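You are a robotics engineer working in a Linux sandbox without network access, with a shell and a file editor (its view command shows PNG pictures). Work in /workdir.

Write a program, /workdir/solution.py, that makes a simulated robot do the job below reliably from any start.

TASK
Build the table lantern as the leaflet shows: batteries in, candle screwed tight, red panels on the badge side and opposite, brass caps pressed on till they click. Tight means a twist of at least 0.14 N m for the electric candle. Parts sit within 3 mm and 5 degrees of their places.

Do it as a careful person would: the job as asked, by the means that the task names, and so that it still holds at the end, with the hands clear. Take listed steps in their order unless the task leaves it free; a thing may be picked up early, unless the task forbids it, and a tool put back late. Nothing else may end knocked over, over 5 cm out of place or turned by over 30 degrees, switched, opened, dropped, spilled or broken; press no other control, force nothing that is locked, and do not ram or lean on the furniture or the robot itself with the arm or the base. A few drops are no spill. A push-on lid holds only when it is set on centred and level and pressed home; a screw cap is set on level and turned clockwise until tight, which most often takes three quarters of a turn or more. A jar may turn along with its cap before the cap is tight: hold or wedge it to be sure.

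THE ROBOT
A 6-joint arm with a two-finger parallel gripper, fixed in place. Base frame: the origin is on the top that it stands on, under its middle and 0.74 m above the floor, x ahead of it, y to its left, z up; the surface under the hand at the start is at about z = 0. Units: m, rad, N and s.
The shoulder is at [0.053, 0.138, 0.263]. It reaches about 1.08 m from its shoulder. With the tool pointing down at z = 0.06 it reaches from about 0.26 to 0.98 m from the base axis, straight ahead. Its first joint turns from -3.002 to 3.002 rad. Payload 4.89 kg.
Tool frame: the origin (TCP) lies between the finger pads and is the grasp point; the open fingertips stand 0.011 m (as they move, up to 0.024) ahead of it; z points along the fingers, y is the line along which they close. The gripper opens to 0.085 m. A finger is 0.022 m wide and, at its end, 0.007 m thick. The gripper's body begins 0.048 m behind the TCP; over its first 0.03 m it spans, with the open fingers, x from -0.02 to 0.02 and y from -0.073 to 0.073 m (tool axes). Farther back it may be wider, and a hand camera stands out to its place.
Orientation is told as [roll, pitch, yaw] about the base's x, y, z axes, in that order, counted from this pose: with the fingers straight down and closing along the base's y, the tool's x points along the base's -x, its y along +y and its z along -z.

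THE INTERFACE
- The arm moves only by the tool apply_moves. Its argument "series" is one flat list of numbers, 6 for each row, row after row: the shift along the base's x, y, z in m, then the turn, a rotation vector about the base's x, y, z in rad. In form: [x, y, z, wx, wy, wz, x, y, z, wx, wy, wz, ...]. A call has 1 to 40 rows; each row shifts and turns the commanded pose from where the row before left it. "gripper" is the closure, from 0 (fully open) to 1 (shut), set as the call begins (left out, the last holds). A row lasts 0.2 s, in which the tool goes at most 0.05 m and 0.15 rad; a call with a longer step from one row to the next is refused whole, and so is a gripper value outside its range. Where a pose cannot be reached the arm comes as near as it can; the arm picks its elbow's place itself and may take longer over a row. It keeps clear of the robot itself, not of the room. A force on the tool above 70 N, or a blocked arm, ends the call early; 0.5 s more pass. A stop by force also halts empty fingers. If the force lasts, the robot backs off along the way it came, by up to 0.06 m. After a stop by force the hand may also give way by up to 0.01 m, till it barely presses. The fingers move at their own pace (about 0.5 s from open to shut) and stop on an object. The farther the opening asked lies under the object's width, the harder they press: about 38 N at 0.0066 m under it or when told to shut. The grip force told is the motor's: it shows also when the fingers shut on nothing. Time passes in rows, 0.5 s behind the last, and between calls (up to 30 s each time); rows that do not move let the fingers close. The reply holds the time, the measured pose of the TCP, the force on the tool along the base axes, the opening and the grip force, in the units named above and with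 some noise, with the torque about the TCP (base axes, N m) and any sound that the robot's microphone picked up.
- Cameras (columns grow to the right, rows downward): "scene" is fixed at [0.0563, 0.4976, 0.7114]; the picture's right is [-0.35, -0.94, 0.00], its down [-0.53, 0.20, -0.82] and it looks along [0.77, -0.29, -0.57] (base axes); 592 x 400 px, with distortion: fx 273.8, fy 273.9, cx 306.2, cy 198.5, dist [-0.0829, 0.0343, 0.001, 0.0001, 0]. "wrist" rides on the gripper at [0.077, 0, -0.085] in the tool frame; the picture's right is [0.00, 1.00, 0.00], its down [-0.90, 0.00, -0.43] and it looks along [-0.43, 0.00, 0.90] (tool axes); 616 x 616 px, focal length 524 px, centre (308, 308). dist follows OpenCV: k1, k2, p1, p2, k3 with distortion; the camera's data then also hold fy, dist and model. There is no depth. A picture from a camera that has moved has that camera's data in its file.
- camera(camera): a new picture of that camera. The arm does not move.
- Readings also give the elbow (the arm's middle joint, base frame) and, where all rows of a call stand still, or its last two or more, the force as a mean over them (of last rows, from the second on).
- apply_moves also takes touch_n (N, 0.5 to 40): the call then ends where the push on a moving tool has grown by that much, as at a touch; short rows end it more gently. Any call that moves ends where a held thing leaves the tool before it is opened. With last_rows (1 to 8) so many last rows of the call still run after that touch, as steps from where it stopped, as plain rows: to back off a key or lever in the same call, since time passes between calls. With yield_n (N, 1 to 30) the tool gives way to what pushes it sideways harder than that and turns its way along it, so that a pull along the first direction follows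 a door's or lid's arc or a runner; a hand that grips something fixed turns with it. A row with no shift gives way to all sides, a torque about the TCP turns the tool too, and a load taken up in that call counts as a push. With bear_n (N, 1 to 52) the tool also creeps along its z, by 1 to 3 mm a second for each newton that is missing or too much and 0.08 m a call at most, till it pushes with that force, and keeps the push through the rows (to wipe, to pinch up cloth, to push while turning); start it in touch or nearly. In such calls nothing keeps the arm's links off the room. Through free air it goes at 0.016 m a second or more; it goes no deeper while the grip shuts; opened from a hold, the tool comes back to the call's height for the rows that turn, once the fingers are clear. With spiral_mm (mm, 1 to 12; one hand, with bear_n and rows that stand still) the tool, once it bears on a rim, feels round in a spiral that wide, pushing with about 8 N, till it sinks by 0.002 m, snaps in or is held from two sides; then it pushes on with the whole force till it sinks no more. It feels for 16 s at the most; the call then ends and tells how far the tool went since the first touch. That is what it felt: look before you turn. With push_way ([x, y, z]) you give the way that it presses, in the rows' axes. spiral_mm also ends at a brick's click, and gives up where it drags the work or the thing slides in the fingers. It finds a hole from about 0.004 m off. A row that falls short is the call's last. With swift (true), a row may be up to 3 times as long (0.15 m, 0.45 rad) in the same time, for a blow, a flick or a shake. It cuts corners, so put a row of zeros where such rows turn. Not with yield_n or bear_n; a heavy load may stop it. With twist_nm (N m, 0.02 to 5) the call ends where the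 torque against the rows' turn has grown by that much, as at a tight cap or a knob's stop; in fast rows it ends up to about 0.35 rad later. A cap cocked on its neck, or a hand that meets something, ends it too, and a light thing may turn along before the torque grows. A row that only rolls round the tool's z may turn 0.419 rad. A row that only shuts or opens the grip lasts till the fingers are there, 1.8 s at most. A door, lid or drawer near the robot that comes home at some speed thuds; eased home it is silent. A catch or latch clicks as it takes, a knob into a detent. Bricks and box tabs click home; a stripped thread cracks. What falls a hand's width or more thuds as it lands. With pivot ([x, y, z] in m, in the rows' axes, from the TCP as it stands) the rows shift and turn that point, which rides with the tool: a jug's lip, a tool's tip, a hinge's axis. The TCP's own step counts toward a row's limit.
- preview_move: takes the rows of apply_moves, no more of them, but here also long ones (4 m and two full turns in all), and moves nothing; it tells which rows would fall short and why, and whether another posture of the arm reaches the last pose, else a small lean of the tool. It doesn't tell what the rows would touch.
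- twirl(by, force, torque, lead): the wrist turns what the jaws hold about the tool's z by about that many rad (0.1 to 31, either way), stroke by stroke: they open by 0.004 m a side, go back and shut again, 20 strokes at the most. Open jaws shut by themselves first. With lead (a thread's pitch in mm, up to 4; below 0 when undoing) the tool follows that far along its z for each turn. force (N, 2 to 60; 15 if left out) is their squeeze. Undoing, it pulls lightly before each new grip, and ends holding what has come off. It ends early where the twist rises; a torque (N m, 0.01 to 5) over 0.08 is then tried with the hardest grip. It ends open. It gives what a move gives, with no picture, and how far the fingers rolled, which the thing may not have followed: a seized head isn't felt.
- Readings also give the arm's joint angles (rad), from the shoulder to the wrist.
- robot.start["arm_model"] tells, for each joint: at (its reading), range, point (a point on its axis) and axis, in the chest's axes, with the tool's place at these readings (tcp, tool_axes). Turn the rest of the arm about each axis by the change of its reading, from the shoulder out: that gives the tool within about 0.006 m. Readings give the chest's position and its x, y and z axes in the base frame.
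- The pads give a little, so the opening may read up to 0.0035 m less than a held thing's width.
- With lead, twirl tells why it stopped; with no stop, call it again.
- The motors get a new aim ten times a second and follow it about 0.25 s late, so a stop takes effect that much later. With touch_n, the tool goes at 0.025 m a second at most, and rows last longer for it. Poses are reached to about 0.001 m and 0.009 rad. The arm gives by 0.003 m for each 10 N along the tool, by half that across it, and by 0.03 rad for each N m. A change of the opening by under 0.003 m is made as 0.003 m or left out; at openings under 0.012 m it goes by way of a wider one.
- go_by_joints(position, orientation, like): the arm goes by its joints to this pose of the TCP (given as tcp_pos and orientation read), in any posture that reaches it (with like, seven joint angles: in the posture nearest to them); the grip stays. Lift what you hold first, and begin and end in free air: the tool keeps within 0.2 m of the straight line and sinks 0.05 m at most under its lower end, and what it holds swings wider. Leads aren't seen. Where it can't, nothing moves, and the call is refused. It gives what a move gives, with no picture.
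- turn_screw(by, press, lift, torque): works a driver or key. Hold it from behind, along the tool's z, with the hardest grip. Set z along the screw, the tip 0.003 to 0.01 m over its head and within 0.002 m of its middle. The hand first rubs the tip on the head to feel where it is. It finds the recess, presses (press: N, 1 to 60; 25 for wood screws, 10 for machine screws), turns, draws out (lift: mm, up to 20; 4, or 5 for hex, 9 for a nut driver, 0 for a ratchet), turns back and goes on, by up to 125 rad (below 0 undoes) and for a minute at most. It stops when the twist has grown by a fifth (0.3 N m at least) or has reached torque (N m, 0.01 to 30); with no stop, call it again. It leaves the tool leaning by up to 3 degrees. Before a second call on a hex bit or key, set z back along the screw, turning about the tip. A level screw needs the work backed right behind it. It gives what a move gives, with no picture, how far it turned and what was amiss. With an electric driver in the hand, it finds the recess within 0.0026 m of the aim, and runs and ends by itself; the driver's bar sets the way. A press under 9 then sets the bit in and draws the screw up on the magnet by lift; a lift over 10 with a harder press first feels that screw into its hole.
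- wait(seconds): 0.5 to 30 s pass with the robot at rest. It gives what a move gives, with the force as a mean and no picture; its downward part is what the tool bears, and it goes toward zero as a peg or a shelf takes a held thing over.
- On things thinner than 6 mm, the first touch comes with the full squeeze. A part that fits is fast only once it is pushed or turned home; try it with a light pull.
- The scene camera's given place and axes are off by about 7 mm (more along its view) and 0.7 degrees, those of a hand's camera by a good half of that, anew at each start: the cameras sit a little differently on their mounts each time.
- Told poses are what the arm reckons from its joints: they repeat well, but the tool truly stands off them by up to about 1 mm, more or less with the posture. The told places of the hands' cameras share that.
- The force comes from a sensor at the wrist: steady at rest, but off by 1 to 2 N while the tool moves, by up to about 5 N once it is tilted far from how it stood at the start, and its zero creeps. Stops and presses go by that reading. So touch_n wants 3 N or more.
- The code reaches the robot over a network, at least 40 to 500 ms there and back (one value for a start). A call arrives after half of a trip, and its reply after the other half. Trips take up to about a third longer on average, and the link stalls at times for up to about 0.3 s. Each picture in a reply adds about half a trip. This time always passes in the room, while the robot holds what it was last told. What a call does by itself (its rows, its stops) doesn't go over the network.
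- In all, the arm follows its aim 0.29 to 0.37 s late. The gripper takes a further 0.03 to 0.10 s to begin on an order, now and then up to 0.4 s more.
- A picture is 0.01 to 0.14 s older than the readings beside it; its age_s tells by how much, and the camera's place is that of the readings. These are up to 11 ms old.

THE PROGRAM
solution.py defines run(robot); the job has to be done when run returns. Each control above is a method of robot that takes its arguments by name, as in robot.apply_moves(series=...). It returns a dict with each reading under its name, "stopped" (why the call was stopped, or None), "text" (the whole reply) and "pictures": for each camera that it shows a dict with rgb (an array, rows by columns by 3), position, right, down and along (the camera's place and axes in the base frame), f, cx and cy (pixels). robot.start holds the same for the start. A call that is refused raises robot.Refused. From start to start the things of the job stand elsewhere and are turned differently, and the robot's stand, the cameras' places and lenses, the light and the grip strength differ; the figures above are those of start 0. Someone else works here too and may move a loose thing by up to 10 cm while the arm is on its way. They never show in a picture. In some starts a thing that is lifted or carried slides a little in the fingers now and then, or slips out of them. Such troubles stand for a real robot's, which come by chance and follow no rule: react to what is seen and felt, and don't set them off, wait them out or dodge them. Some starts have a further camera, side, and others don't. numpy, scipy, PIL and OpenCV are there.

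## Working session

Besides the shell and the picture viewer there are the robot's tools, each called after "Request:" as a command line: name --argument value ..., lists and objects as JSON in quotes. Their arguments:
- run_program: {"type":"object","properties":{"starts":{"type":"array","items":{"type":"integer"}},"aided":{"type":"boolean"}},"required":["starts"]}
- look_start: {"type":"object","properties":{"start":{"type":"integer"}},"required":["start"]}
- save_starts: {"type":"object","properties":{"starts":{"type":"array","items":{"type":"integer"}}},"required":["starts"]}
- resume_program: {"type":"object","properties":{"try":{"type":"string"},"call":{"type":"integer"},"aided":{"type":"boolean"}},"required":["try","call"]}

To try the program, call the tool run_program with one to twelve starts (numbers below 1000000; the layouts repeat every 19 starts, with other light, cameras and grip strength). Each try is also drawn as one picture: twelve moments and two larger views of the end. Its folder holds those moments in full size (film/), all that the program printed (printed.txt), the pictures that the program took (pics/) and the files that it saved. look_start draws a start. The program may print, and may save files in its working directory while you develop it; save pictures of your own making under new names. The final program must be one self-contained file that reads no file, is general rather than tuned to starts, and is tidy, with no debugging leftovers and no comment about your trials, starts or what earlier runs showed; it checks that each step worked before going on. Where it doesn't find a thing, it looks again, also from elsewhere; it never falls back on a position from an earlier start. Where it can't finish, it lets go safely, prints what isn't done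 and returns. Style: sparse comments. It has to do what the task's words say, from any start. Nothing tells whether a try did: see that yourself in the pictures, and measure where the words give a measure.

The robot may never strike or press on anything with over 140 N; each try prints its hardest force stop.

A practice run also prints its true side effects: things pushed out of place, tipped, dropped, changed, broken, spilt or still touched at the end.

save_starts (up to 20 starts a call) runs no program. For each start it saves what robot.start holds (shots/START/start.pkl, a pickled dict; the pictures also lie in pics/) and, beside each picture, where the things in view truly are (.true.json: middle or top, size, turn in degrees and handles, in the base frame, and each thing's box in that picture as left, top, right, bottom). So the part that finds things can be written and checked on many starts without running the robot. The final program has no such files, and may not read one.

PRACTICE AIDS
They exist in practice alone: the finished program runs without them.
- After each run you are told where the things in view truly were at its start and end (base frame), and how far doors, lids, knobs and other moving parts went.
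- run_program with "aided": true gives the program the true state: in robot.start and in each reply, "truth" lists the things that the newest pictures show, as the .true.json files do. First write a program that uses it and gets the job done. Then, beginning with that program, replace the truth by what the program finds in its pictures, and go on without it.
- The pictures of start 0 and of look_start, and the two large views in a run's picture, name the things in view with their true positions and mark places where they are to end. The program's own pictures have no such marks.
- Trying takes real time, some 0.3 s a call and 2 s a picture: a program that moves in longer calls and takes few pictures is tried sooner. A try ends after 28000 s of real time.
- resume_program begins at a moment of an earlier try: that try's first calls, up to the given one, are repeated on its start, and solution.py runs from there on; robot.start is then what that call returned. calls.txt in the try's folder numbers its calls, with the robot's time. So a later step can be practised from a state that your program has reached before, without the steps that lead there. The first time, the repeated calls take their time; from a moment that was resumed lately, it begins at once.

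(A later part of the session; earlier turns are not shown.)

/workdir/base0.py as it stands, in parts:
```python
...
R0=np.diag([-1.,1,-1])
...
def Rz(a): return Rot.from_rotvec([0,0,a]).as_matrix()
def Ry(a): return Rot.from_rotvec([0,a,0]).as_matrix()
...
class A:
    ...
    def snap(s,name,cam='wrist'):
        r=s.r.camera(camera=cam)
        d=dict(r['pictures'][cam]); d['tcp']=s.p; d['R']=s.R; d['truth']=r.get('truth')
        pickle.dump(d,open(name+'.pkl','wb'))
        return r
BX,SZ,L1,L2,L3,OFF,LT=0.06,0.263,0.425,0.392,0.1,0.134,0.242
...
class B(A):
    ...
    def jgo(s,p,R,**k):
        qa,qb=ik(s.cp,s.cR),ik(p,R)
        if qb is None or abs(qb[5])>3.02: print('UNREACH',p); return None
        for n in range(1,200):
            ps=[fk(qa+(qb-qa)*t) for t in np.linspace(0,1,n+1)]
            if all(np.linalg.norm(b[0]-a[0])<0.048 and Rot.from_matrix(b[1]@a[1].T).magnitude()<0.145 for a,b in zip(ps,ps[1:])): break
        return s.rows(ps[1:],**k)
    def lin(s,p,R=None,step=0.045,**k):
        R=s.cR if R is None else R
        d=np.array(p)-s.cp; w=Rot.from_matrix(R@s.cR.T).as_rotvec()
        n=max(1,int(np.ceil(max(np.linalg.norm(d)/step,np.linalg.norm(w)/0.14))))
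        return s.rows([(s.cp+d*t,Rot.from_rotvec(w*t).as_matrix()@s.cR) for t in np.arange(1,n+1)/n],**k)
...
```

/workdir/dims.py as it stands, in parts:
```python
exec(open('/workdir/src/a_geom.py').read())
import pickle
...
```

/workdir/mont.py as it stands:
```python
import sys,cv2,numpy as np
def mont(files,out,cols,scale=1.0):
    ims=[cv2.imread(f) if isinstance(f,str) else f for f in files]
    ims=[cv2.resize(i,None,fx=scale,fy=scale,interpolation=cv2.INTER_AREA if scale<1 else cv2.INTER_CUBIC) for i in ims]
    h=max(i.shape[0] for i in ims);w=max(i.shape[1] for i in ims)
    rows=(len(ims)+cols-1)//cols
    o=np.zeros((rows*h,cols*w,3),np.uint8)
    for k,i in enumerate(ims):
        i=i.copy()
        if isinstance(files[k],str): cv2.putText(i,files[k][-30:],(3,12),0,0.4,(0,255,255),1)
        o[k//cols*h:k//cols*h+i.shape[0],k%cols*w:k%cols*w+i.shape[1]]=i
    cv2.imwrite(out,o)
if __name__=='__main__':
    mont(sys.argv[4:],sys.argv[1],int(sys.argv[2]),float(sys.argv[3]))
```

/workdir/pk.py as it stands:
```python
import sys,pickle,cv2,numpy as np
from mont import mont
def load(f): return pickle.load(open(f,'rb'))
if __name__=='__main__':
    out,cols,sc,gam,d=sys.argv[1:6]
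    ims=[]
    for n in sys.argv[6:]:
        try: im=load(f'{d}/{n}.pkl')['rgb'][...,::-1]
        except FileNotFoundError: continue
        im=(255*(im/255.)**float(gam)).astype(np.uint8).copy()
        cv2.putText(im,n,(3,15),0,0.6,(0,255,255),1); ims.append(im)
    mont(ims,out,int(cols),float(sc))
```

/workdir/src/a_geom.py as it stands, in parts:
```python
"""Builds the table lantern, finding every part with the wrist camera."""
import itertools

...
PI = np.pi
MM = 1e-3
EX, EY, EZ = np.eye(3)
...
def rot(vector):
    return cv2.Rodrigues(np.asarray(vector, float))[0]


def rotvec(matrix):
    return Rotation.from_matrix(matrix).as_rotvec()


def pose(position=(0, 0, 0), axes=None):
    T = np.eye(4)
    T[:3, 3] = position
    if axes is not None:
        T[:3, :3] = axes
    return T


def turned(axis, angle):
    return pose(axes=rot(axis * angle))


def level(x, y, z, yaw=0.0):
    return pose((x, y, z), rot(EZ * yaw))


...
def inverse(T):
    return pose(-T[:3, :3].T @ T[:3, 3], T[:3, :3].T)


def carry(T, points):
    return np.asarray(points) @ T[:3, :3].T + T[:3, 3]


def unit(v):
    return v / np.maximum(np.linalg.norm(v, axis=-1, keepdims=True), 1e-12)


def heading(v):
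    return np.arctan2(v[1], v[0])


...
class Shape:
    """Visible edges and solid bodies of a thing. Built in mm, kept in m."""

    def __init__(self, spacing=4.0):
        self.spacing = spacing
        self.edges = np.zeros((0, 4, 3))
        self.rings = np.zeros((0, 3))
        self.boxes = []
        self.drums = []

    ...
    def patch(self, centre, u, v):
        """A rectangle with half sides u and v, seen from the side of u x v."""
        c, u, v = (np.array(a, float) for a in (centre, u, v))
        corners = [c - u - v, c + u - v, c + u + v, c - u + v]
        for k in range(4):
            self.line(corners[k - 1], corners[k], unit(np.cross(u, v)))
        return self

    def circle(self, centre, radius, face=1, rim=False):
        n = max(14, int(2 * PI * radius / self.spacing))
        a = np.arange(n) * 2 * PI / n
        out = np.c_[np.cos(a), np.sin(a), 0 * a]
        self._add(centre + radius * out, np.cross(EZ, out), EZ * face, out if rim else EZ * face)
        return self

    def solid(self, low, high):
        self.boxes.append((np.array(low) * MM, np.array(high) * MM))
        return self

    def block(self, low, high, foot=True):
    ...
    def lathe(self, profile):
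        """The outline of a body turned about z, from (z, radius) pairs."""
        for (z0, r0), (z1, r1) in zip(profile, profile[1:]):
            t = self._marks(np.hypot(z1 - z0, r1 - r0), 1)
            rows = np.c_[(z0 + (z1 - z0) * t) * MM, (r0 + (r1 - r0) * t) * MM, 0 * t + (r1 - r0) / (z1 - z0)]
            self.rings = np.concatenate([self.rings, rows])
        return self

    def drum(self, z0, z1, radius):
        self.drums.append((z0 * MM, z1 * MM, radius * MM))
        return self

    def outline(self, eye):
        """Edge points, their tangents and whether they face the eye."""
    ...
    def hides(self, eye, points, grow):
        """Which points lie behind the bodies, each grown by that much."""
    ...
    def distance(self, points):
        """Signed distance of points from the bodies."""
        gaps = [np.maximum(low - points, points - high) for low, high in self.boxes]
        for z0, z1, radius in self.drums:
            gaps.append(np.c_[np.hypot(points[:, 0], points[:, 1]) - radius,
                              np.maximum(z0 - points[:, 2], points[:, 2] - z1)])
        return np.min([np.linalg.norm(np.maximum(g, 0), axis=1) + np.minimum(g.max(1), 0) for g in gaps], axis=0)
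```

Request:
run_program --starts '[0,4,12,17]' --aided true

```text
start 0: the program ran to its end; ended at 75 s after 52 calls; force stops 0; side effects: none; picture: runs/005_start0/film.png
truly, at the start (base frame, m): lantern base middle [0.537, 0.071, 0.028], turned 45.0 degrees; lantern battery middle [0.58, -0.055, 0.025], turned 46.0 degrees; lantern battery middle [0.489, 0.206, 0.025], turned -169.0 degrees; grooved post middle [0.596, 0.257, 0.102], turned 45.0 degrees; grooved post middle [0.635, 0.295, 0.102], turned 135.0 degrees; grooved post middle [0.673, 0.334, 0.102], turned 45.0 degrees; grooved post middle [0.712, 0.373, 0.102], turned -45.0 degrees; red paper panel middle [0.258, -0.138, 0.06], turned 135.0 degrees; lattice strip middle [0.377, -0.253, 0.023], turned 135.0 degrees; blue paper panel middle [0.297, -0.099, 0.06], turned 135.0 degrees; lattice strip middle [0.416, -0.214, 0.023], turned 135.0 degrees; red paper panel middle [0.336, -0.06, 0.06], turned 135.0 degrees; lattice strip middle [0.454, -0.175, 0.023], turned 135.0 degrees; blue paper panel middle [0.378, -0.017, 0.06], turned 135.0 degrees; lattice strip middle [0.493, -0.136, 0.023], turned 135.0 degrees; lantern top frame middle [0.852, 0.232, 0.025], turned -147.0 degrees
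truly, at the end (base frame, m): lantern base middle [0.537, 0.071, 0.028], turned 45.0 degrees; lantern battery middle [0.58, -0.055, 0.025], turned 46.0 degrees; lantern battery middle [0.489, 0.206, 0.025], turned -169.0 degrees; grooved post middle [0.596, 0.257, 0.102], turned 45.0 degrees; grooved post middle [0.635, 0.295, 0.102], turned 135.0 degrees; grooved post middle [0.673, 0.334, 0.102], turned 45.0 degrees; grooved post middle [0.712, 0.373, 0.102], turned -45.0 degrees; red paper panel middle [0.258, -0.138, 0.06], turned 135.0 degrees; lattice strip middle [0.377, -0.253, 0.023], turned 135.0 degrees; blue paper panel middle [0.297, -0.099, 0.06], turned 135.0 degrees; lattice strip middle [0.416, -0.214, 0.023], turned 135.0 degrees; red paper panel middle [0.336, -0.06, 0.06], turned 135.0 degrees; lattice strip middle [0.454, -0.175, 0.023], turned 135.0 degrees; blue paper panel middle [0.378, -0.017, 0.06], turned 135.0 degrees; lattice strip middle [0.493, -0.136, 0.023], turned 135.0 degrees; lantern top frame middle [0.852, 0.232, 0.025], turned -147.0 degrees

start 4: the program ran to its end; ended at 71 s after 52 calls; force stops 0; side effects: none; picture: runs/005_start4/film.png
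truly, at the start (base frame, m): lantern base middle [0.826, -0.351, 0.048], turned -171.0 degrees; lantern battery middle [0.561, -0.338, 0.045], turned 63.0 degrees; lantern battery middle [0.786, -0.14, 0.045], turned 116.0 degrees; grooved post middle [0.59, -0.148, 0.122], turned 90.0 degrees; grooved post middle [0.59, -0.092, 0.122], turned 180.0 degrees; grooved post middle [0.59, -0.038, 0.122], turned 90.0 degrees; grooved post middle [0.59, 0.017, 0.122], turned 0.0 degrees; red paper panel middle [0.63, -0.665, 0.08], turned 180.0 degrees; lattice strip middle [0.795, -0.662, 0.043], turned 180.0 degrees; blue paper panel middle [0.63, -0.61, 0.08], turned -180.0 degrees; lattice strip middle [0.795, -0.607, 0.043], turned 180.0 degrees; red paper panel middle [0.63, -0.555, 0.08], turned 180.0 degrees; lattice strip middle [0.795, -0.552, 0.043], turned 180.0 degrees; blue paper panel middle [0.63, -0.495, 0.08], turned -180.0 degrees; lattice strip middle [0.795, -0.497, 0.043], turned 180.0 degrees; lantern top frame middle [0.782, 0.033, 0.045], turned 77.0 degrees
truly, at the end (base frame, m): lantern base middle [0.826, -0.351, 0.048], turned -171.0 degrees; lantern battery middle [0.561, -0.338, 0.045], turned 63.0 degrees; lantern battery middle [0.786, -0.14, 0.045], turned 116.0 degrees; grooved post middle [0.59, -0.148, 0.122], turned 90.0 degrees; grooved post middle [0.59, -0.092, 0.122], turned 180.0 degrees; grooved post middle [0.59, -0.038, 0.122], turned 90.0 degrees; grooved post middle [0.59, 0.017, 0.122], turned 0.0 degrees; red paper panel middle [0.63, -0.665, 0.08], turned 180.0 degrees; lattice strip middle [0.795, -0.662, 0.043], turned 180.0 degrees; blue paper panel middle [0.63, -0.61, 0.08], turned -180.0 degrees; lattice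 strip middle [0.795, -0.607, 0.043], turned 180.0 degrees; red paper panel middle [0.63, -0.555, 0.08], turned 180.0 degrees; lattice strip middle [0.795, -0.552, 0.043], turned 180.0 degrees; blue paper panel middle [0.63, -0.495, 0.08], turned -180.0 degrees; lattice strip middle [0.795, -0.497, 0.043], turned 180.0 degrees; lantern top frame middle [0.782, 0.033, 0.045], turned 77.0 degrees

start 12: the program ran to its end; ended at 59 s after 52 calls; force stops 0; side effects: none; picture: runs/005_start12/film.png
truly, at the start (base frame, m): lantern base middle [0.721, -0.385, 0.048], turned 85.0 degrees; lantern battery middle [0.665, -0.246, 0.045], turned 69.0 degrees; lantern battery middle [0.653, -0.173, 0.045], turned -110.0 degrees; grooved post middle [0.54, -0.148, 0.122], turned 90.0 degrees; grooved post middle [0.54, -0.092, 0.122], turned 180.0 degrees; grooved post middle [0.54, -0.038, 0.122], turned 90.0 degrees; grooved post middle [0.54, 0.017, 0.122], turned 0.0 degrees; red paper panel middle [0.58, -0.665, 0.08], turned 180.0 degrees; lattice strip middle [0.745, -0.662, 0.043], turned 180.0 degrees; blue paper panel middle [0.58, -0.61, 0.08], turned -180.0 degrees; lattice strip middle [0.745, -0.607, 0.043], turned 180.0 degrees; red paper panel middle [0.58, -0.555, 0.08], turned 180.0 degrees; lattice strip middle [0.745, -0.552, 0.043], turned 180.0 degrees; blue paper panel middle [0.58, -0.495, 0.08], turned -180.0 degrees; lattice strip middle [0.745, -0.497, 0.043], turned 180.0 degrees; lantern top frame middle [0.707, 0.007, 0.045], turned -61.0 degrees
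truly, at the end (base frame, m): lantern base middle [0.721, -0.385, 0.048], turned 85.0 degrees; lantern battery middle [0.665, -0.246, 0.045], turned 69.0 degrees; lantern battery middle [0.653, -0.173, 0.045], turned -110.0 degrees; grooved post middle [0.54, -0.148, 0.122], turned 90.0 degrees; grooved post middle [0.54, -0.092, 0.122], turned 180.0 degrees; grooved post middle [0.54, -0.038, 0.122], turned 90.0 degrees; grooved post middle [0.54, 0.017, 0.122], turned 0.0 degrees; red paper panel middle [0.58, -0.665, 0.08], turned 180.0 degrees; lattice strip middle [0.745, -0.662, 0.043], turned 180.0 degrees; blue paper panel middle [0.58, -0.61, 0.08], turned -180.0 degrees; lattice strip middle [0.745, -0.607, 0.043], turned 180.0 degrees; red paper panel middle [0.58, -0.555, 0.08], turned 180.0 degrees; lattice strip middle [0.745, -0.552, 0.043], turned 180.0 degrees; blue paper panel middle [0.58, -0.495, 0.08], turned -180.0 degrees; lattice strip middle [0.745, -0.497, 0.043], turned 180.0 degrees; lantern top frame middle [0.707, 0.007, 0.045], turned -61.0 degrees

start 17: the program ran to its end; ended at 59 s after 52 calls; force stops 0; side effects: none; picture: runs/005_start17/film.png
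truly, at the start (base frame, m): lantern base middle [0.56, -0.365, 0.048], turned -99.0 degrees; lantern battery middle [0.682, -0.273, 0.045], turned 164.0 degrees; lantern battery middle [0.694, -0.125, 0.045], turned 8.0 degrees; grooved post middle [0.54, -0.148, 0.122], turned 90.0 degrees; grooved post middle [0.54, -0.092, 0.122], turned 180.0 degrees; grooved post middle [0.54, -0.038, 0.122], turned 90.0 degrees; grooved post middle [0.54, 0.017, 0.122], turned 0.0 degrees; red paper panel middle [0.58, -0.665, 0.08], turned 180.0 degrees; lattice strip middle [0.745, -0.663, 0.043], turned 180.0 degrees; blue paper panel middle [0.58, -0.61, 0.08], turned -180.0 degrees; lattice strip middle [0.745, -0.608, 0.043], turned 180.0 degrees; red paper panel middle [0.58, -0.555, 0.08], turned 180.0 degrees; lattice strip middle [0.745, -0.553, 0.043], turned 180.0 degrees; blue paper panel middle [0.58, -0.495, 0.08], turned -180.0 degrees; lattice strip middle [0.745, -0.498, 0.043], turned 180.0 degrees; lantern top frame middle [0.715, 0.137, 0.045], turned 145.0 degrees
truly, at the end (base frame, m): lantern base middle [0.56, -0.365, 0.048], turned -99.0 degrees; lantern battery middle [0.682, -0.273, 0.045], turned 164.0 degrees; lantern battery middle [0.694, -0.125, 0.045], turned 8.0 degrees; grooved post middle [0.54, -0.148, 0.122], turned 90.0 degrees; grooved post middle [0.54, -0.092, 0.122], turned 180.0 degrees; grooved post middle [0.54, -0.038, 0.122], turned 90.0 degrees; grooved post middle [0.54, 0.017, 0.122], turned 0.0 degrees; red paper panel middle [0.58, -0.665, 0.08], turned 180.0 degrees; lattice strip middle [0.745, -0.663, 0.043], turned 180.0 degrees; blue paper panel middle [0.58, -0.61, 0.08], turned -180.0 degrees; lattice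 strip middle [0.745, -0.608, 0.043], turned 180.0 degrees; red paper panel middle [0.58, -0.555, 0.08], turned 180.0 degrees; lattice strip middle [0.745, -0.553, 0.043], turned 180.0 degrees; blue paper panel middle [0.58, -0.495, 0.08], turned -180.0 degrees; lattice strip middle [0.745, -0.498, 0.043], turned 180.0 degrees; lantern top frame middle [0.715, 0.137, 0.045], turned 145.0 degrees
```

```bash
cd /workdir; python3 pk.py v/1.png 5 0.5 0.8 runs/005_start0 s0 s1 s2 s3 s4 s5 s6 s7 s8 s9; python3 pk.py v/2.png 5 0.5 0.8 runs/005_start17 s0 s1 s2 s3 s4 s5 s6 s7 s8 s9; python3 mont.py v/a.png 1 1 v/1.png v/2.png
```

```text
(no output)
```

View /workdir/v/a.png

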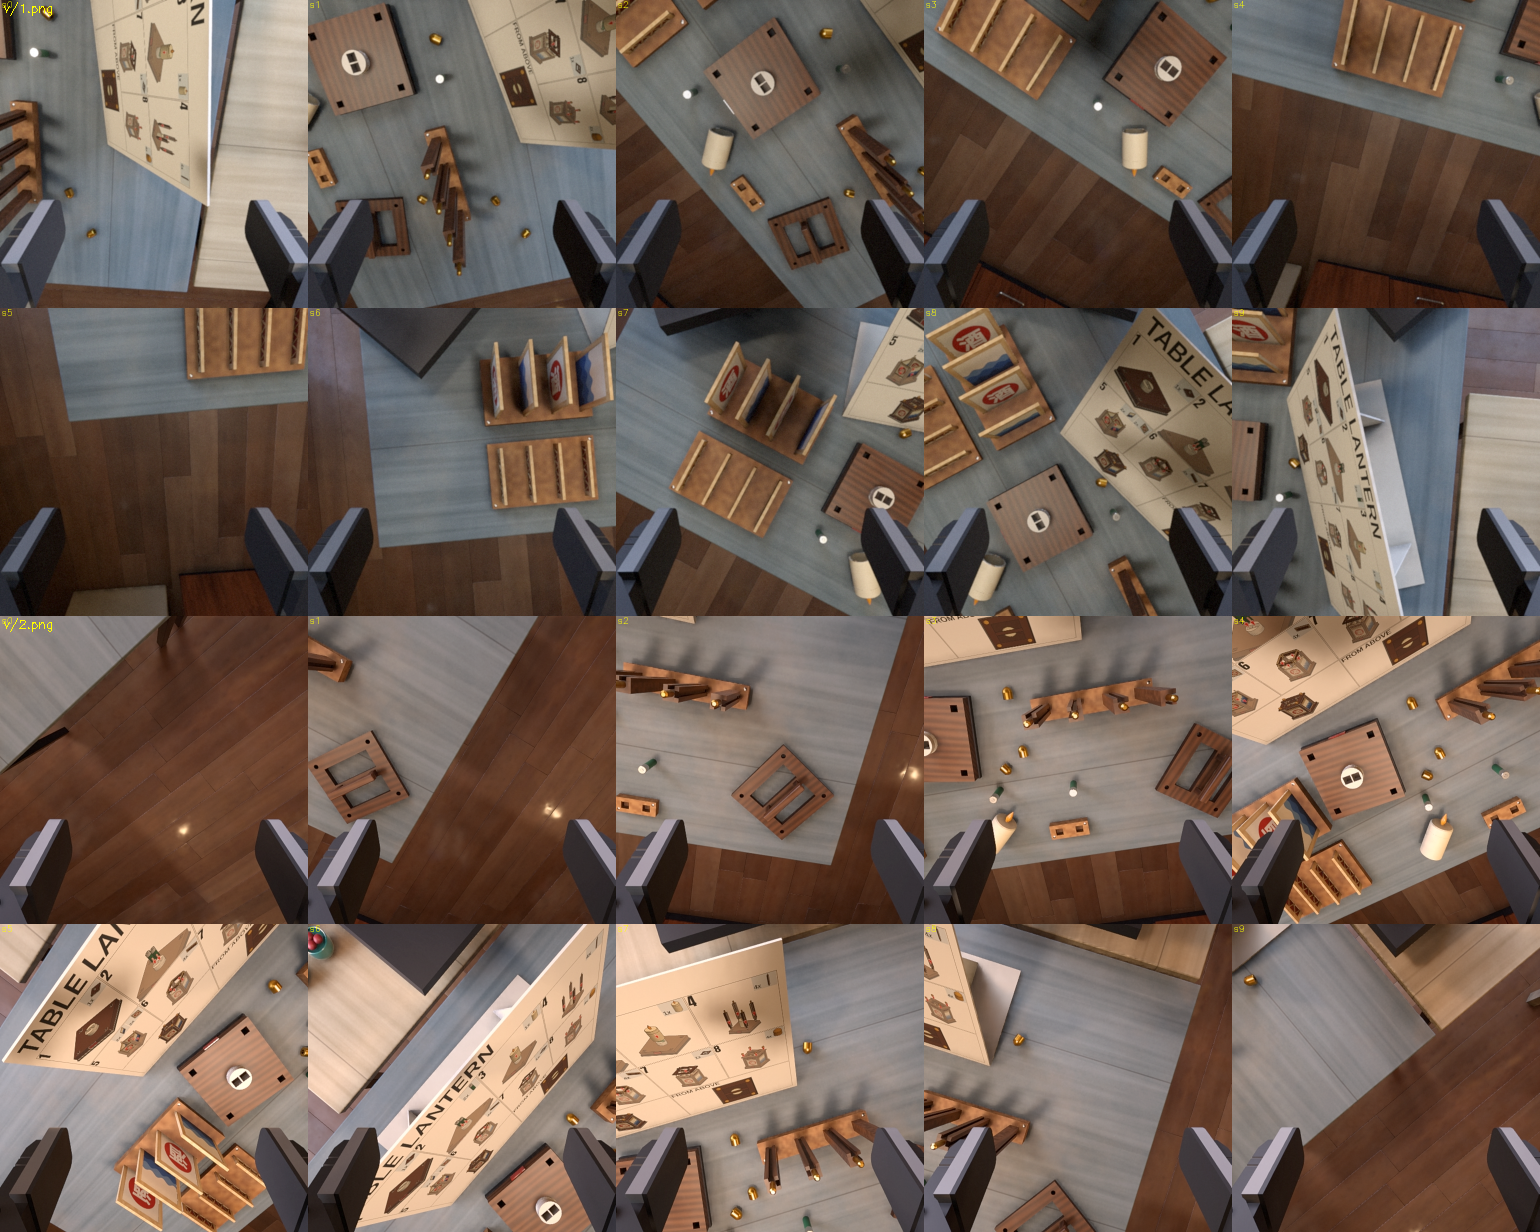

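```bash
cd /workdir; python3 - <<'E'
s=open('src/a_geom.py').read()
s=s.replace('''    def __init__(self, spacing=4.0):
        self.spacing = spacing
''','''    def __init__(self, spacing=4.0, berth=0.0):
        self.spacing = spacing
        self.berth = berth * MM
''')
s=s.replace('''        return np.min([np.linalg.norm(np.maximum(g, 0), axis=1) + np.minimum(g.max(1), 0) for g in gaps], axis=0)
''','''        each = [np.linalg.norm(np.maximum(g, 0), axis=1) + np.minimum(g.max(1), 0) for g in gaps]
        return np.min(each, axis=0) - self.berth

    @functools.cached_property
    def bounds(self):
        ends = [e for box in self.boxes for e in box]
        ends += [e for z0, z1, r in self.drums for e in ((-r, -r, z0), (r, r, z1))]
        return np.min(ends, axis=0), np.max(ends, axis=0)

    @functools.cached_property
    def radius(self):
        return np.linalg.norm(self.bounds[1] - self.bounds[0]) / 2

    @functools.cached_property
    def cloud(self):
        """Points spread over the bodies."""
        points = []
        for low, high in self.boxes:
            points += itertools.product(*[np.linspace(a, b, 2 + int((b - a) / 0.025)) for a, b in zip(low, high)])
        for z0, z1, r in self.drums:
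            points += [(r * np.cos(a), r * np.sin(a), z) for a in np.arange(8) * PI / 4 for z in np.linspace(z0, z1, 3)]
        return np.array(points)
''').replace('import itertools','import functools\nimport itertools')
open('src/a_geom.py','w').write(s)
E
cat > src/b_parts.py <<'E'


CORNERS = ((-1, -1), (1, -1), (1, 1), (-1, 1))


def base_shape():
    s = Shape(3.5).patch((0, 0, 35), 75 * EX, 75 * EY).solid((-75, -75, 0), (75, 75, 35))
    s.solid((-78, -78, 0), (78, 78, 10)).circle((0, 0, 55), 19.65).drum(35, 55, 19.5)
    for a, b in CORNERS:
        s.patch((58 * a, 58 * b, 35), 6.05 * EX, 6.05 * EY)
    for a in (-1, 1):
        s.patch((8.35 * a, 0, 55), 7.27 * EX, 7.27 * EY)
    return s


def frame_shape():
    s = Shape().block((-47.3, -6, 39), (47.3, 6, 50.4)).patch((0, 0, 12), 73 * EX, 73 * EY)
    s.solid((-47, -6, 0), (47, 6, 12))
    for a in (-1, 1):
        s.patch((0, 26.5 * a, 12), 47 * EX, 20.5 * EY).solid((42 * a - 5, -6, 12), (42 * a + 5, 6, 40))
        s.solid((60 * a - 13, -73, 0), (60 * a + 13, 73, 12)).solid((-73, 60 * a - 13, 0), (73, 60 * a + 13, 12))
    for a, b in CORNERS:
        s.circle((58 * a, 58 * b, 12), 4.5)
    return s


def post_shape():
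    """The grooves open toward +x and +y."""
    s = Shape(2.5).lathe([(171, 3.9), (191.8, 3.9), (194, 1.9)]).circle((0, 0, 194), 1.9)
    s.drum(171, 191.8, 3.9).drum(171, 194, 1.9).block((-5.8, -5.8, 0), (5.8, 5.8, 21))
    g = 2.75
    section = [(-9, -9), (9, -9), (9, -g), (4, -g), (4, g), (9, g), (9, 9), (g, 9), (g, 4), (-g, 4), (-g, 9), (-9, 9)]
    for k, corner in enumerate(section):
        s.line((*section[k - 1], 171), (*corner, 171), EZ)
    s.spacing = 7
    for a, b in CORNERS:
        s.line((9 * a, 9 * b, 21), (9 * a, 9 * b, 171), a * EX, b * EY)
    for a in (-g, g):
        s.line((9, a, 21), (9, a, 171), EX).line((a, 9, 21), (a, 9, 171), EY)
    return s.solid((-9, -9, 21), (9, 9, 171))


def candle_shape():
    s = Shape(3).lathe([(0, 24), (68.5, 24)]).lathe([(70, 3), (78, 5.6), (94.5, 0.7)])
    s.circle((0, 0, 0), 24, -1, True).circle((0, 0, 0), 20, -1).circle((0, 0, 70), 23, 1, True)
    return s.drum(0, 68.5, 24).drum(0, 70, 22.5).drum(70, 95, 1)


def cap_shape():
    dome = [(12.2 + 8.9 * np.sin(a), 8.9 * np.cos(a)) for a in np.linspace(0, 1.55, 12)]
    s = Shape(1.5).lathe([(0, 8.9)] + dome).circle((0, 0, 0), 8.9, -1, True).circle((0, 0, 0), 4, -1)
    return s.drum(0, 13, 8.9).drum(0, 18, 6.5).drum(0, 20.7, 2.5)


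def battery_shape():
    s = Shape(2).lathe([(0, 7.05), (49, 7.05)]).circle((0, 0, 0), 7, -1, True).circle((0, 0, 49.3), 7, 1, True)
    return s.drum(0, 49.3, 7).drum(0, 50.5, 2.7)


def leaflet_shape():
    """The sheet leans back from its lower edge on the x axis toward +y."""
    low, high = np.array([0, 0, 5]), np.array([0, 149, 264])
    s = Shape(8, berth=18).patch((low + high) / 2, 210 * EX, (high - low) / 2)
    s.line(high - 210 * EX, high + 210 * EX, EZ)
    for t in np.arange(1, 11) / 10:
        s.solid((-209, 149 * t + 1, 0), (209, 175 if t < 0.15 else 153, 4 + 259 * t))
    return s


def slab(length, width, height, spacing=4.0, foot=True):
    return Shape(spacing).block((-length / 2, -width / 2, 0), (length / 2, width / 2, height), foot)


SHAPES = {
    "base": base_shape(), "frame": frame_shape(), "post": post_shape(), "candle": candle_shape(),
    "cap": cap_shape(), "battery": battery_shape(), "leaflet": leaflet_shape(),
    "panel": slab(107, 5.2, 112), "strip": slab(107, 5.2, 37, 3),
    "post rack": slab(210, 40, 26, 5, False), "panel rack": slab(210, 128, 18, 5, False),
    "strip rack": slab(210, 128, 14, 5, False), "holder": slab(80, 32, 16, 4, False),
}


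class Thing:
    def __init__(self, kind, place, colour=None):
        self.kind, self.shape, self.pose, self.colour = kind, SHAPES[kind], place, colour
        self.rack = None
        self.seat = None

    @property
    def centre(self):
        return carry(self.pose, np.mean(self.shape.bounds, axis=0))

    @property
    def upright(self):
        return self.pose[2, 2] > 0.9


def fingertip(width):
    """How far the fingertips stand ahead of the TCP at this opening."""
    return np.sqrt(0.057 ** 2 - (width / 2 - 0.0061) ** 2) - 0.0327


@functools.cache
def hand_shape(width):
    """What the fingers hide from the camera at an opening given in mm."""
    s, tip = Shape(), fingertip(width * MM) / MM
    for side in (-1, 1):
        for x, inner, outer, back, front in ((11, 0, 7, 38, 0), (12, 3, 14, 45, 7), (19, -2, 32, 90, 40)):
            y = sorted((side * (width / 2 + inner), side * (width / 2 + outer)))
            s.solid((-x, y[0], tip - back), (x, y[1], tip - front))
    return s
E
cat > src/c_vision.py <<'E'


# ---------------------------------------------------------------- vision

class Lens:
    """How the wrist camera truly sits, relative to its told place, and its colour cast."""

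    def __init__(self):
        self.error = np.eye(4)
        self.cast = np.zeros(3, np.float32)


def told_pose(picture):
    u, _, v = np.linalg.svd(np.c_[picture["right"], picture["down"], picture["along"]])
    return pose(picture["position"], u @ v)


def gradients(image):
    return [cv2.Sobel(image, cv2.CV_32F, *order, scale=1 / 8) for order in ((1, 0), (0, 1))]


def edge_field(image, blur, floor):
    """Edge directions as doubled angles, with a length near 1 on any clear edge."""
    gx, gy = gradients(cv2.GaussianBlur(np.log(image + np.float32(15)), (0, 0), blur))
    xx, yy, xy = (gx * gx).sum(2), (gy * gy).sum(2), (gx * gy).sum(2)
    return np.dstack([xx - yy, 2 * xy]) / (xx + yy + floor ** 2)[..., None]


def sample(image, pixels):
    grid = np.asarray(pixels, np.float32)
    flat = grid.reshape(grid.shape[0], -1, 2)
    found = cv2.remap(image, flat, None, cv2.INTER_LINEAR, borderMode=cv2.BORDER_REPLICATE)
    return found.reshape(grid.shape[:-1] + image.shape[2:])


class View:
    def __init__(self, picture, lens, tool, width):
        self.rgb = np.ascontiguousarray(picture["rgb"], np.uint8)
        self.told, self.lens, self.tool = told_pose(picture), lens, tool
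        self.hand = hand_shape(round(width / MM))
        self.focal = picture["f"]
        self.middle = np.array([picture["cx"], picture["cy"]]) - 0.5
        self.size = np.array(self.rgb.shape[1::-1])

    @property
    def pose(self):
        return self.told @ self.lens.error

    @functools.cached_property
    def smooth(self):
        return cv2.GaussianBlur(self.rgb.astype(np.float32), (0, 0), 0.7)

    @functools.cached_property
    def slopes(self):
        return gradients(self.smooth)

    @functools.cached_property
    def field(self):
        return edge_field(self.rgb, 1.5, 0.04)

    def tints(self):
        """Log colours with the table's own colour taken out."""
        return np.log(cv2.GaussianBlur(self.smooth, (0, 0), 1.0) + 6) - self.lens.cast

    def project(self, points):
        local = carry(inverse(self.pose), points)
        return local[..., :2] / np.maximum(local[..., 2:], 1e-3) * self.focal + self.middle

    def hit(self, pixel, z):
        T = self.pose
        ray = T[:3, :3] @ np.r_[(pixel - self.middle) / self.focal, 1]
        return T[:3, 3] + ray * (z - T[2, 3]) / min(ray[2], -1e-3)

    def sees(self, points, things=()):
        eye, pixels = self.pose[:3, 3], self.project(points)
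        seen = np.all((pixels > 3) & (pixels < self.size - 4), axis=1)
        back = inverse(self.tool)
        seen &= ~self.hand.hides(carry(back, eye), carry(back, points), 0.0012)
        return seen & ~covered(eye, points, things)


def covered(eye, points, things):
    hidden = np.zeros(len(points), bool)
    if not len(points):
        return hidden
    middle = points.mean(0)
    sight, spread = middle - eye, np.linalg.norm(points - middle, axis=1).max()
    for thing in things:
        off = thing.centre - eye
        if np.linalg.norm(off - sight * np.clip(off @ sight / (sight @ sight), 0, 1)) < spread + thing.shape.radius:
            back = inverse(thing.pose)
            hidden |= thing.shape.hides(carry(back, eye), carry(back, points), 0.001)
    return hidden


def visible_edges(shape, T, view, things):
    """Edge points in the room, their pixels and their normals in the picture."""
    eye = carry(inverse(T), view.pose[:3, 3])
    points, tangents, facing = shape.outline(eye)
    keep = facing & ~shape.hides(eye, points, -0.0003)
    points, tangents = carry(T, points[keep]), tangents[keep] @ T[:3, :3].T
    keep = view.sees(points, things)
    points, tangents = points[keep], tangents[keep]
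    pixels = view.project(points)
    along = unit(view.project(points + 1e-4 * tangents) - pixels)
    return points, pixels, along[:, ::-1] * (1, -1)


def likeness(shape, T, views, things=()):
    """A quick, tolerant measure of how well the pictures show the shape there."""
    total, count = 0.0, 10
    for view in views:
        _, pixels, n = visible_edges(shape, T, view, things)
        if len(pixels):
            total += np.sum(sample(view.field, pixels) * np.c_[n[:, 0] ** 2 - n[:, 1] ** 2, 2 * n[:, 0] * n[:, 1]])
            count += len(pixels)
    return total / count


def nearby_edges(view, pixels, normals, reach):
    """Offsets and weights of the picture's edges along each normal."""
    steps = np.arange(-reach - 1, reach + 2)
    line = pixels[:, None] + normals[:, None] * steps[:, None]
    gx, gy = (sample(g, line) for g in view.slopes)
    nx, ny = normals[:, 0, None, None], normals[:, 1, None, None]
    across, along = np.linalg.norm(gx * nx + gy * ny, axis=2), np.linalg.norm(gx * ny - gy * nx, axis=2)
    a, b, c = across[:, :-2], across[:, 1:-1], across[:, 2:]
    contrast = b / (sample(view.smooth, line)[:, 1:-1].mean(2) + 30)
    peak = (b >= a) & (b > c) & (b > 1.6 * along[:, 1:-1]) & (contrast > 0.025)
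    offsets = steps[1:-1] + np.where(peak, 0.5 * (a - c) / np.minimum(a - 2 * b + c, -1e-6), 0)
    return offsets, peak * contrast ** 2 / (contrast ** 2 + 0.06 ** 2)


class Fit:
    def __init__(self, place, score, count):
        self.pose, self.score, self.count = place, score, count


def fit(shape, T, views, spread, things=(), pivot=None, reach=0.004, lens=None):
    """Moves the shape until its edges lie on the pictures' edges.

    spread is the expected error along and about the axes of the pivot pose.
    With a lens, the camera's mounting error is solved for as well.
    """
    if pivot is None:
        pivot = pose(carry(T, np.mean(shape.bounds, axis=0)))
    spread = np.r_[spread, [0.005] * 3 + [0.01] * 3] if lens else np.array(spread, float)
    moved = np.zeros(len(spread))
    for share in (1, 0.6, 0.35, 0.2, 0, 0):
        rows, offsets, weights, scales = [], [], [], []
        for view in views:
            points, pixels, normals = visible_edges(shape, T, view, things)
            if not len(points):
                continue
            C = view.pose
            local = carry(inverse(C), points)
            pull = np.c_[normals, -np.sum(normals * local[:, :2], axis=1) / local[:, 2]] * view.focal / local[:, 2:]
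            pull = pull @ C[:3, :3].T
            frames = [(pivot, 1), (C, -1)] if lens else [(pivot, 1)]
            rows.append(np.hstack([s * np.c_[pull @ F[:3, :3], np.cross(points - F[:3, 3], pull) @ F[:3, :3]]
                                   for F, s in frames]) * spread)
            span = int(np.clip(share * reach * view.focal / np.median(local[:, 2]), 2, 30))
            for found, store in zip(nearby_edges(view, pixels, normals, span), (offsets, weights)):
                store.append(np.pad(found, ((0, 0), (0, 61 - found.shape[1]))))
            scales.append(np.full(len(points), span))
        if sum(map(len, rows)) < 8:
            return Fit(T, 0.0, 0)
        J, offsets, weights, scales = map(np.concatenate, (rows, offsets, weights, scales))
        best = np.argsort(-weights, axis=1)[:, :5]
        offsets, weights = (np.take_along_axis(a, best, 1) for a in (offsets, weights))
        step, index = np.zeros(len(spread)), np.arange(len(J))
        for narrowing in (0.7, 0.6, 0.5, 0.4, 0.35, 0.35):
            width = scales * narrowing
            belief = weights * np.exp(-0.5 * ((offsets - (J @ step)[:, None]) / width[:, None]) ** 2)
            chosen = belief.argmax(1)
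            w = belief[index, chosen] / (1 + width)
            step = np.linalg.solve((J.T * w) @ J + np.eye(len(step)), (J.T * w) @ offsets[index, chosen] - moved)
        moved += step
        step = step * spread
        after = pivot @ pose(step[:3], rot(step[3:6]))
        T, pivot = after @ inverse(pivot) @ T, after
        if lens:
            lens.error = lens.error @ pose(step[6:9], rot(step[9:]))
    return Fit(T, float(np.mean(np.max(weights * np.exp(-0.5 * (offsets / 1.1) ** 2), axis=1))), len(J))


ON_TABLE = (0.01, 0.01, 0, 0, 0, 0.2)


class Plan:
    """The edges of several views, laid onto level planes."""
    CELL = 0.002

    def __init__(self, views, low, high):
        self.views, self.low = views, np.array(low)
        self.size = [fft.next_fast_len(int(n), True) for n in (np.array(high) - low)[::-1] / self.CELL]
        self.layers = {}

    def layer(self, z):
        key = round(z / MM)
        if key not in self.layers:
            total, count = 0, 0.5
            for view in self.views:
                C = inverse(view.pose)
                K = np.array([[view.focal, 0, view.middle[0]], [0, view.focal, view.middle[1]], [0, 0, 1]])
                H = K @ np.c_[C[:3, :2] * self.CELL, carry(C, (*self.low, z))]
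                flat = cv2.warpPerspective(view.smooth, H, self.size[::-1], borderMode=cv2.BORDER_REPLICATE,
                                           flags=cv2.INTER_LINEAR | cv2.WARP_INVERSE_MAP)
                y, x = np.mgrid[2:self.size[0]:4, 2:self.size[1]:4]
                spots = np.c_[self.low + np.c_[x.ravel(), y.ravel()] * self.CELL, np.full(x.size, z)]
                seen = cv2.erode(view.sees(spots).reshape(x.shape).astype(np.float32), None)
                seen = cv2.resize(seen, self.size[::-1])[..., None]
                total, count = total + seen * edge_field(flat, 0.9, 0.06), count + seen
            self.layers[key] = fft.rfft2(total / count, axes=(0, 1))
        return self.layers[key]

    def matches(self, shape, rest, turn, count):
        """The likeliest places of a shape that rests in this way, turned by up to that much."""
        points, tangents, facing = shape.outline(carry(inverse(rest), 9 * EZ))
        points, tangents = carry(rest, points), tangents @ rest[:3, :3].T
        keep = facing & (np.abs(tangents[:, 2]) < 0.1)
        points, angles = points[keep], np.arctan2(tangents[keep, 1], tangents[keep, 0]) + PI / 2
        heights = np.round(points[:, 2], 3)
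        levels = [z for z in np.unique(heights) if np.mean(heights == z) > 0.15]
        best, best_yaw = np.full(self.size, -9.0), np.zeros(self.size)
        for yaw in np.arange(0, turn, max(0.005 / shape.radius, 0.035)):
            cells = np.round(points @ rot(EZ * yaw).T / self.CELL).astype(int)
            votes = np.c_[np.cos(2 * (angles + yaw)), np.sin(2 * (angles + yaw))]
            spectrum = 0
            for z in levels:
                pattern, at = np.zeros((*self.size, 2), np.float32), heights == z
                np.add.at(pattern, (-cells[at, 1] % self.size[0], -cells[at, 0] % self.size[1]), votes[at])
                product = fft.rfft2(pattern, axes=(0, 1)) * self.layer(z)
                spectrum = spectrum + product[..., 0] + product[..., 1]
            score = fft.irfft2(spectrum, self.size) / len(points)
            best_yaw[score > best] = yaw
            best = np.maximum(best, score)
        found = []
        for _ in range(count):
            y, x = np.unravel_index(best.argmax(), best.shape)
            found.append(level(*(self.low + np.array([x, y]) * self.CELL), 0, best_yaw[y, x]) @ rest)
            cv2.circle(best, (int(x), int(y)), 6, -9.0, -1)
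        return found
E
cat > build.py <<'E'
import glob,sys
s=''.join(open(f).read() for f in sorted(glob.glob('/workdir/src/[a-y]_*.py')))
for f in sys.argv[1:]: s+='\n\n'+open(f).read()
open('/workdir/solution.py','w').write(s)
E
cat > dev.py <<'E'
import glob,pickle,time,sys
for _f in sorted(glob.glob('/workdir/src/[a-y]_*.py')): exec(compile(open(_f).read(),_f,'exec'))
from mont import mont
np.set_printoptions(suppress=True,linewidth=160,precision=4)
def loadv(f,lens):
    d=pickle.load(open(f,'rb')); v=View(d,lens,pose(d['tcp'],d['R']),d.get('width',0.085)); v.truth=d.get('truth'); return v
def desc(T): return f'({T[0,3]*1e3:.1f},{T[1,3]*1e3:.1f},{T[2,3]*1e3:.1f}) yaw {np.degrees(heading(T[:3,0] if abs(T[2,2])>.7 else T[:3,2])):.1f} tilt {np.degrees(np.arccos(np.clip(T[2,2],-1,1))):.1f}'
def draw(v,things,sc=1,gam=0.7,others=()):
    im=cv2.resize((255*(v.rgb[...,::-1]/255)**gam).astype(np.uint8),None,fx=sc,fy=sc,interpolation=cv2.INTER_CUBIC if sc>=1 else cv2.INTER_AREA)
    for t in things:
        _,px,_=visible_edges(t.shape,t.pose,v,[o for o in list(things)+list(others) if o is not t])
        for u in np.round((px+.5)*sc-.5).astype(int): im[u[1],u[0]]=(0,255,0)
    return im
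E
cat > t1.py <<'E'
from dev import *
for d in sorted(glob.glob('runs/00[56]_start*')):
    lens=Lens(); vs=[loadv(f'{d}/s{k}.pkl',lens) for k in range(10)]
    bs=[loadv(f,lens) for f in sorted(glob.glob(d+'/b?.pkl'))]
    print(d,len(bs),[ (t['centre'],t['yaw']) for t in bs[0].truth if t['name']=='lantern base'])
    t=time.time(); P=Plan(vs,(0.05,-0.85),(1.05,0.75))
    c=[]
    for z in (-0.02,0,0.02,0.04):
        for T in P.matches(SHAPES['base'],level(0,0,z),PI/2,2):
            c+=[fit(SHAPES['base'],T@turned(EZ,a),vs,(.01,.01,.01,0,0,.1),reach=0.008) for a in (0,PI/2)]
    c.sort(key=lambda f:-f.score)
    print(' ',[round(f.score,2) for f in c],desc(c[0].pose),time.time()-t)
    f=fit(SHAPES['base'],c[0].pose,vs+bs,(.01,.01,.01,0,0,.1),reach=0.012,lens=lens)
    f=fit(SHAPES['base'],f.pose,vs+bs,(.01,.01,.01,0,0,.1),reach=0.003,lens=lens)
    print('  cal',desc(f.pose),f.score,lens.error[:3,3]*1e3,rotvec(lens.error[:3,:3])*1e3)
    z=f.pose[2,3];P=Plan(vs,(0.05,-0.85),(1.05,0.75))
    for k,turn in (('frame',PI),('post rack',PI),('panel rack',PI),('holder',PI),('leaflet',2*PI)):
        t=time.time()
        c=[fit(SHAPES[k],T,vs,ON_TABLE,reach=0.02 if k=='leaflet' else .005) for T in P.matches(SHAPES[k],level(0,0,z),turn,6)]
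        print('  ',k,[round(f.score,2) for f in c],desc(max(c,key=lambda f:f.score).pose),round(time.time()-t,1))
E
python3 t1.py
```

```text
runs/005_start0 4 [([0.537, 0.071, 0.028], 45.0)]
  [0.75, 0.75, 0.75, 0.67, 0.67, 0.67, 0.48, 0.47, 0.47, 0.46, 0.36, 0.35, 0.2, 0.2, 0.19, 0.18] (538.7,70.6,-3.9) yaw 44.8 tilt 0.0 4.178079605102539
  cal (537.6,70.7,0.7) yaw 44.9 tilt 0.0 0.8039574193613035 [-0.9826 -0.9072 -3.2467] [-1.064   2.5112  0.4449]
   frame [0.7, 0.28, 0.25, 0.32, 0.3, 0.18] (851.8,231.3,0.7) yaw 33.2 tilt 0.0 1.2
   post rack [0.55, 0.26, 0.13, 0.15, 0.14, 0.15] (654.4,314.4,0.7) yaw 44.9 tilt 0.0 0.9
   panel rack [0.68, 0.52, 0.5, 0.56, 0.6, 0.46] (434.8,-194.0,0.7) yaw 44.9 tilt 0.0 1.0
   holder [0.79, 0.51, 0.52, 0.49, 0.41, 0.38] (770.8,77.4,0.7) yaw 44.9 tilt 0.0 0.7
   leaflet [0.47, 0.47, 0.18, 0.42, 0.47, 0.44] (552.6,-249.2,0.7) yaw -134.9 tilt 0.0 2.4
runs/005_start12 4 [([0.721, -0.385, 0.048], 85.0)]
  [0.7, 0.7, 0.7, 0.64, 0.63, 0.63, 0.46, 0.44, 0.44, 0.44, 0.43, 0.42, 0.39, 0.39, 0.39, 0.39] (714.2,-391.9,23.2) yaw 84.9 tilt 0.0 3.805445671081543
  cal (720.4,-384.6,20.1) yaw 85.1 tilt 0.0 0.8859172136557114 [0.7487 0.0637 1.8938] [-0.3235 15.0605 -4.0324]
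   frame [0.74, 0.38, 0.34, 0.38, 0.32, 0.37] (706.6,7.7,20.1) yaw 119.0 tilt 0.0 1.2
   post rack [0.65, 0.37, 0.32, 0.29, 0.33, 0.49] (539.8,-64.9,20.1) yaw 90.0 tilt 0.0 0.9
   panel rack [0.27, 0.34, 0.62, 0.25, 0.25, 0.52] (741.9,-577.4,20.1) yaw 89.9 tilt 0.0 1.0
   holder [0.91, 0.41, 0.47, 0.45, 0.5, 0.51] (789.7,-149.8,20.1) yaw 90.0 tilt 0.0 0.7
   leaflet [0.72, 0.72, 0.72, 0.72, 0.44, 0.37] (446.1,-383.5,20.1) yaw 86.4 tilt 0.0 2.4
runs/005_start17 4 [([0.56, -0.365, 0.048], -99.0)]
  [0.65, 0.65, 0.64, 0.57, 0.57, 0.57, 0.52, 0.51, 0.51, 0.51, 0.39, 0.37, 0.34, 0.34, 0.29, 0.28] (564.8,-364.8,18.2) yaw 81.1 tilt 0.0 3.7185463905334473
  cal (559.8,-365.2,20.8) yaw 81.0 tilt 0.0 0.8708364697394693 [-5.6895 -2.0568 -0.5926] [ 1.1131  4.2176 -1.9649]
   frame [0.75, 0.36, 0.31, 0.33, 0.35, 0.28] (714.8,136.6,20.8) yaw 145.3 tilt 0.0 1.1
   post rack [0.61, 0.21, 0.32, 0.36, 0.48, 0.28] (539.9,-65.2,20.8) yaw 89.9 tilt 0.0 0.9
   panel rack [0.59, 0.64, 0.49, 0.29, 0.39, 0.4] (580.1,-580.6,20.8) yaw 90.0 tilt 0.0 1.0
   holder [0.87, 0.36, 0.23, 0.48, 0.44, 0.44] (790.0,-150.1,20.8) yaw 90.1 tilt 0.0 0.7
   leaflet [0.67, 0.67, 0.67, 0.67, 0.37, 0.36] (436.9,-275.5,20.8) yaw 89.2 tilt 0.0 2.4
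runs/005_start4 4 [([0.826, -0.351, 0.048], -171.0)]
  [0.76, 0.76, 0.76, 0.69, 0.69, 0.69, 0.41, 0.41, 0.41, 0.41, 0.4, 0.38, 0.38, 0.38, 0.37, 0.37] (817.4,-352.2,25.8) yaw 9.0 tilt 0.0 3.6951043605804443
  cal (825.5,-351.5,21.0) yaw 9.0 tilt 0.0 0.866139122657704 [2.4896 5.1216 6.0105] [1.1647 3.9682 1.3059]
   frame [0.74, 0.32, 0.42, 0.32, 0.36, 0.41] (781.4,32.3,21.0) yaw 76.9 tilt 0.0 1.1
   post rack [0.58, 0.23, 0.22, 0.44, 0.45, 0.35] (589.8,-65.1,21.0) yaw 89.9 tilt 0.0 0.9
   panel rack [0.22, 0.26, 0.3, 0.26, 0.48, 0.25] (790.9,-571.8,21.0) yaw 90.0 tilt 0.0 0.9
   holder [0.87, 0.54, 0.53, 0.46, 0.49, 0.54] (839.5,-150.5,21.0) yaw 89.9 tilt 0.0 0.7
   leaflet [0.7, 0.7, 0.49, 0.7, 0.47, 0.5] (476.0,-200.7,21.0) yaw 103.2 tilt 0.0 2.4
```

```bash
cd /workdir; cat base0.py > solution.py; cat >> solution.py <<'E'
def run(robot):
    import builtins
    global print
    print=lambda *a,**k:None
    a=B(robot)
    a.lin([*a.cp[:2],0.42])
    n=0
    for r,pitch,azs in ((0.40,0.44,(-50,-17,17,50)),(0.60,0.12,(45,27,9,-9,-27,-45))):
        for az in np.radians(azs):
            a.jgo([BX+r*np.cos(az),r*np.sin(az),0.42],Rz(az)@Ry(pitch)@R0); a.lin(a.cp); rr=a.snap('s%d'%n); n+=1
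    b=[t for t in robot.camera(camera='scene')['truth'] if t['name']=='lantern base'][0]['centre']
    az=np.arctan2(b[1],b[0]-BX)
    for k,y in enumerate((2.0,0.5,-1.0,-2.5)):
        a.view('b%d'%k,b,0.29,az+y,0,h=0.42 if k==0 else 0.25)
E
```

```text
(no output)
```

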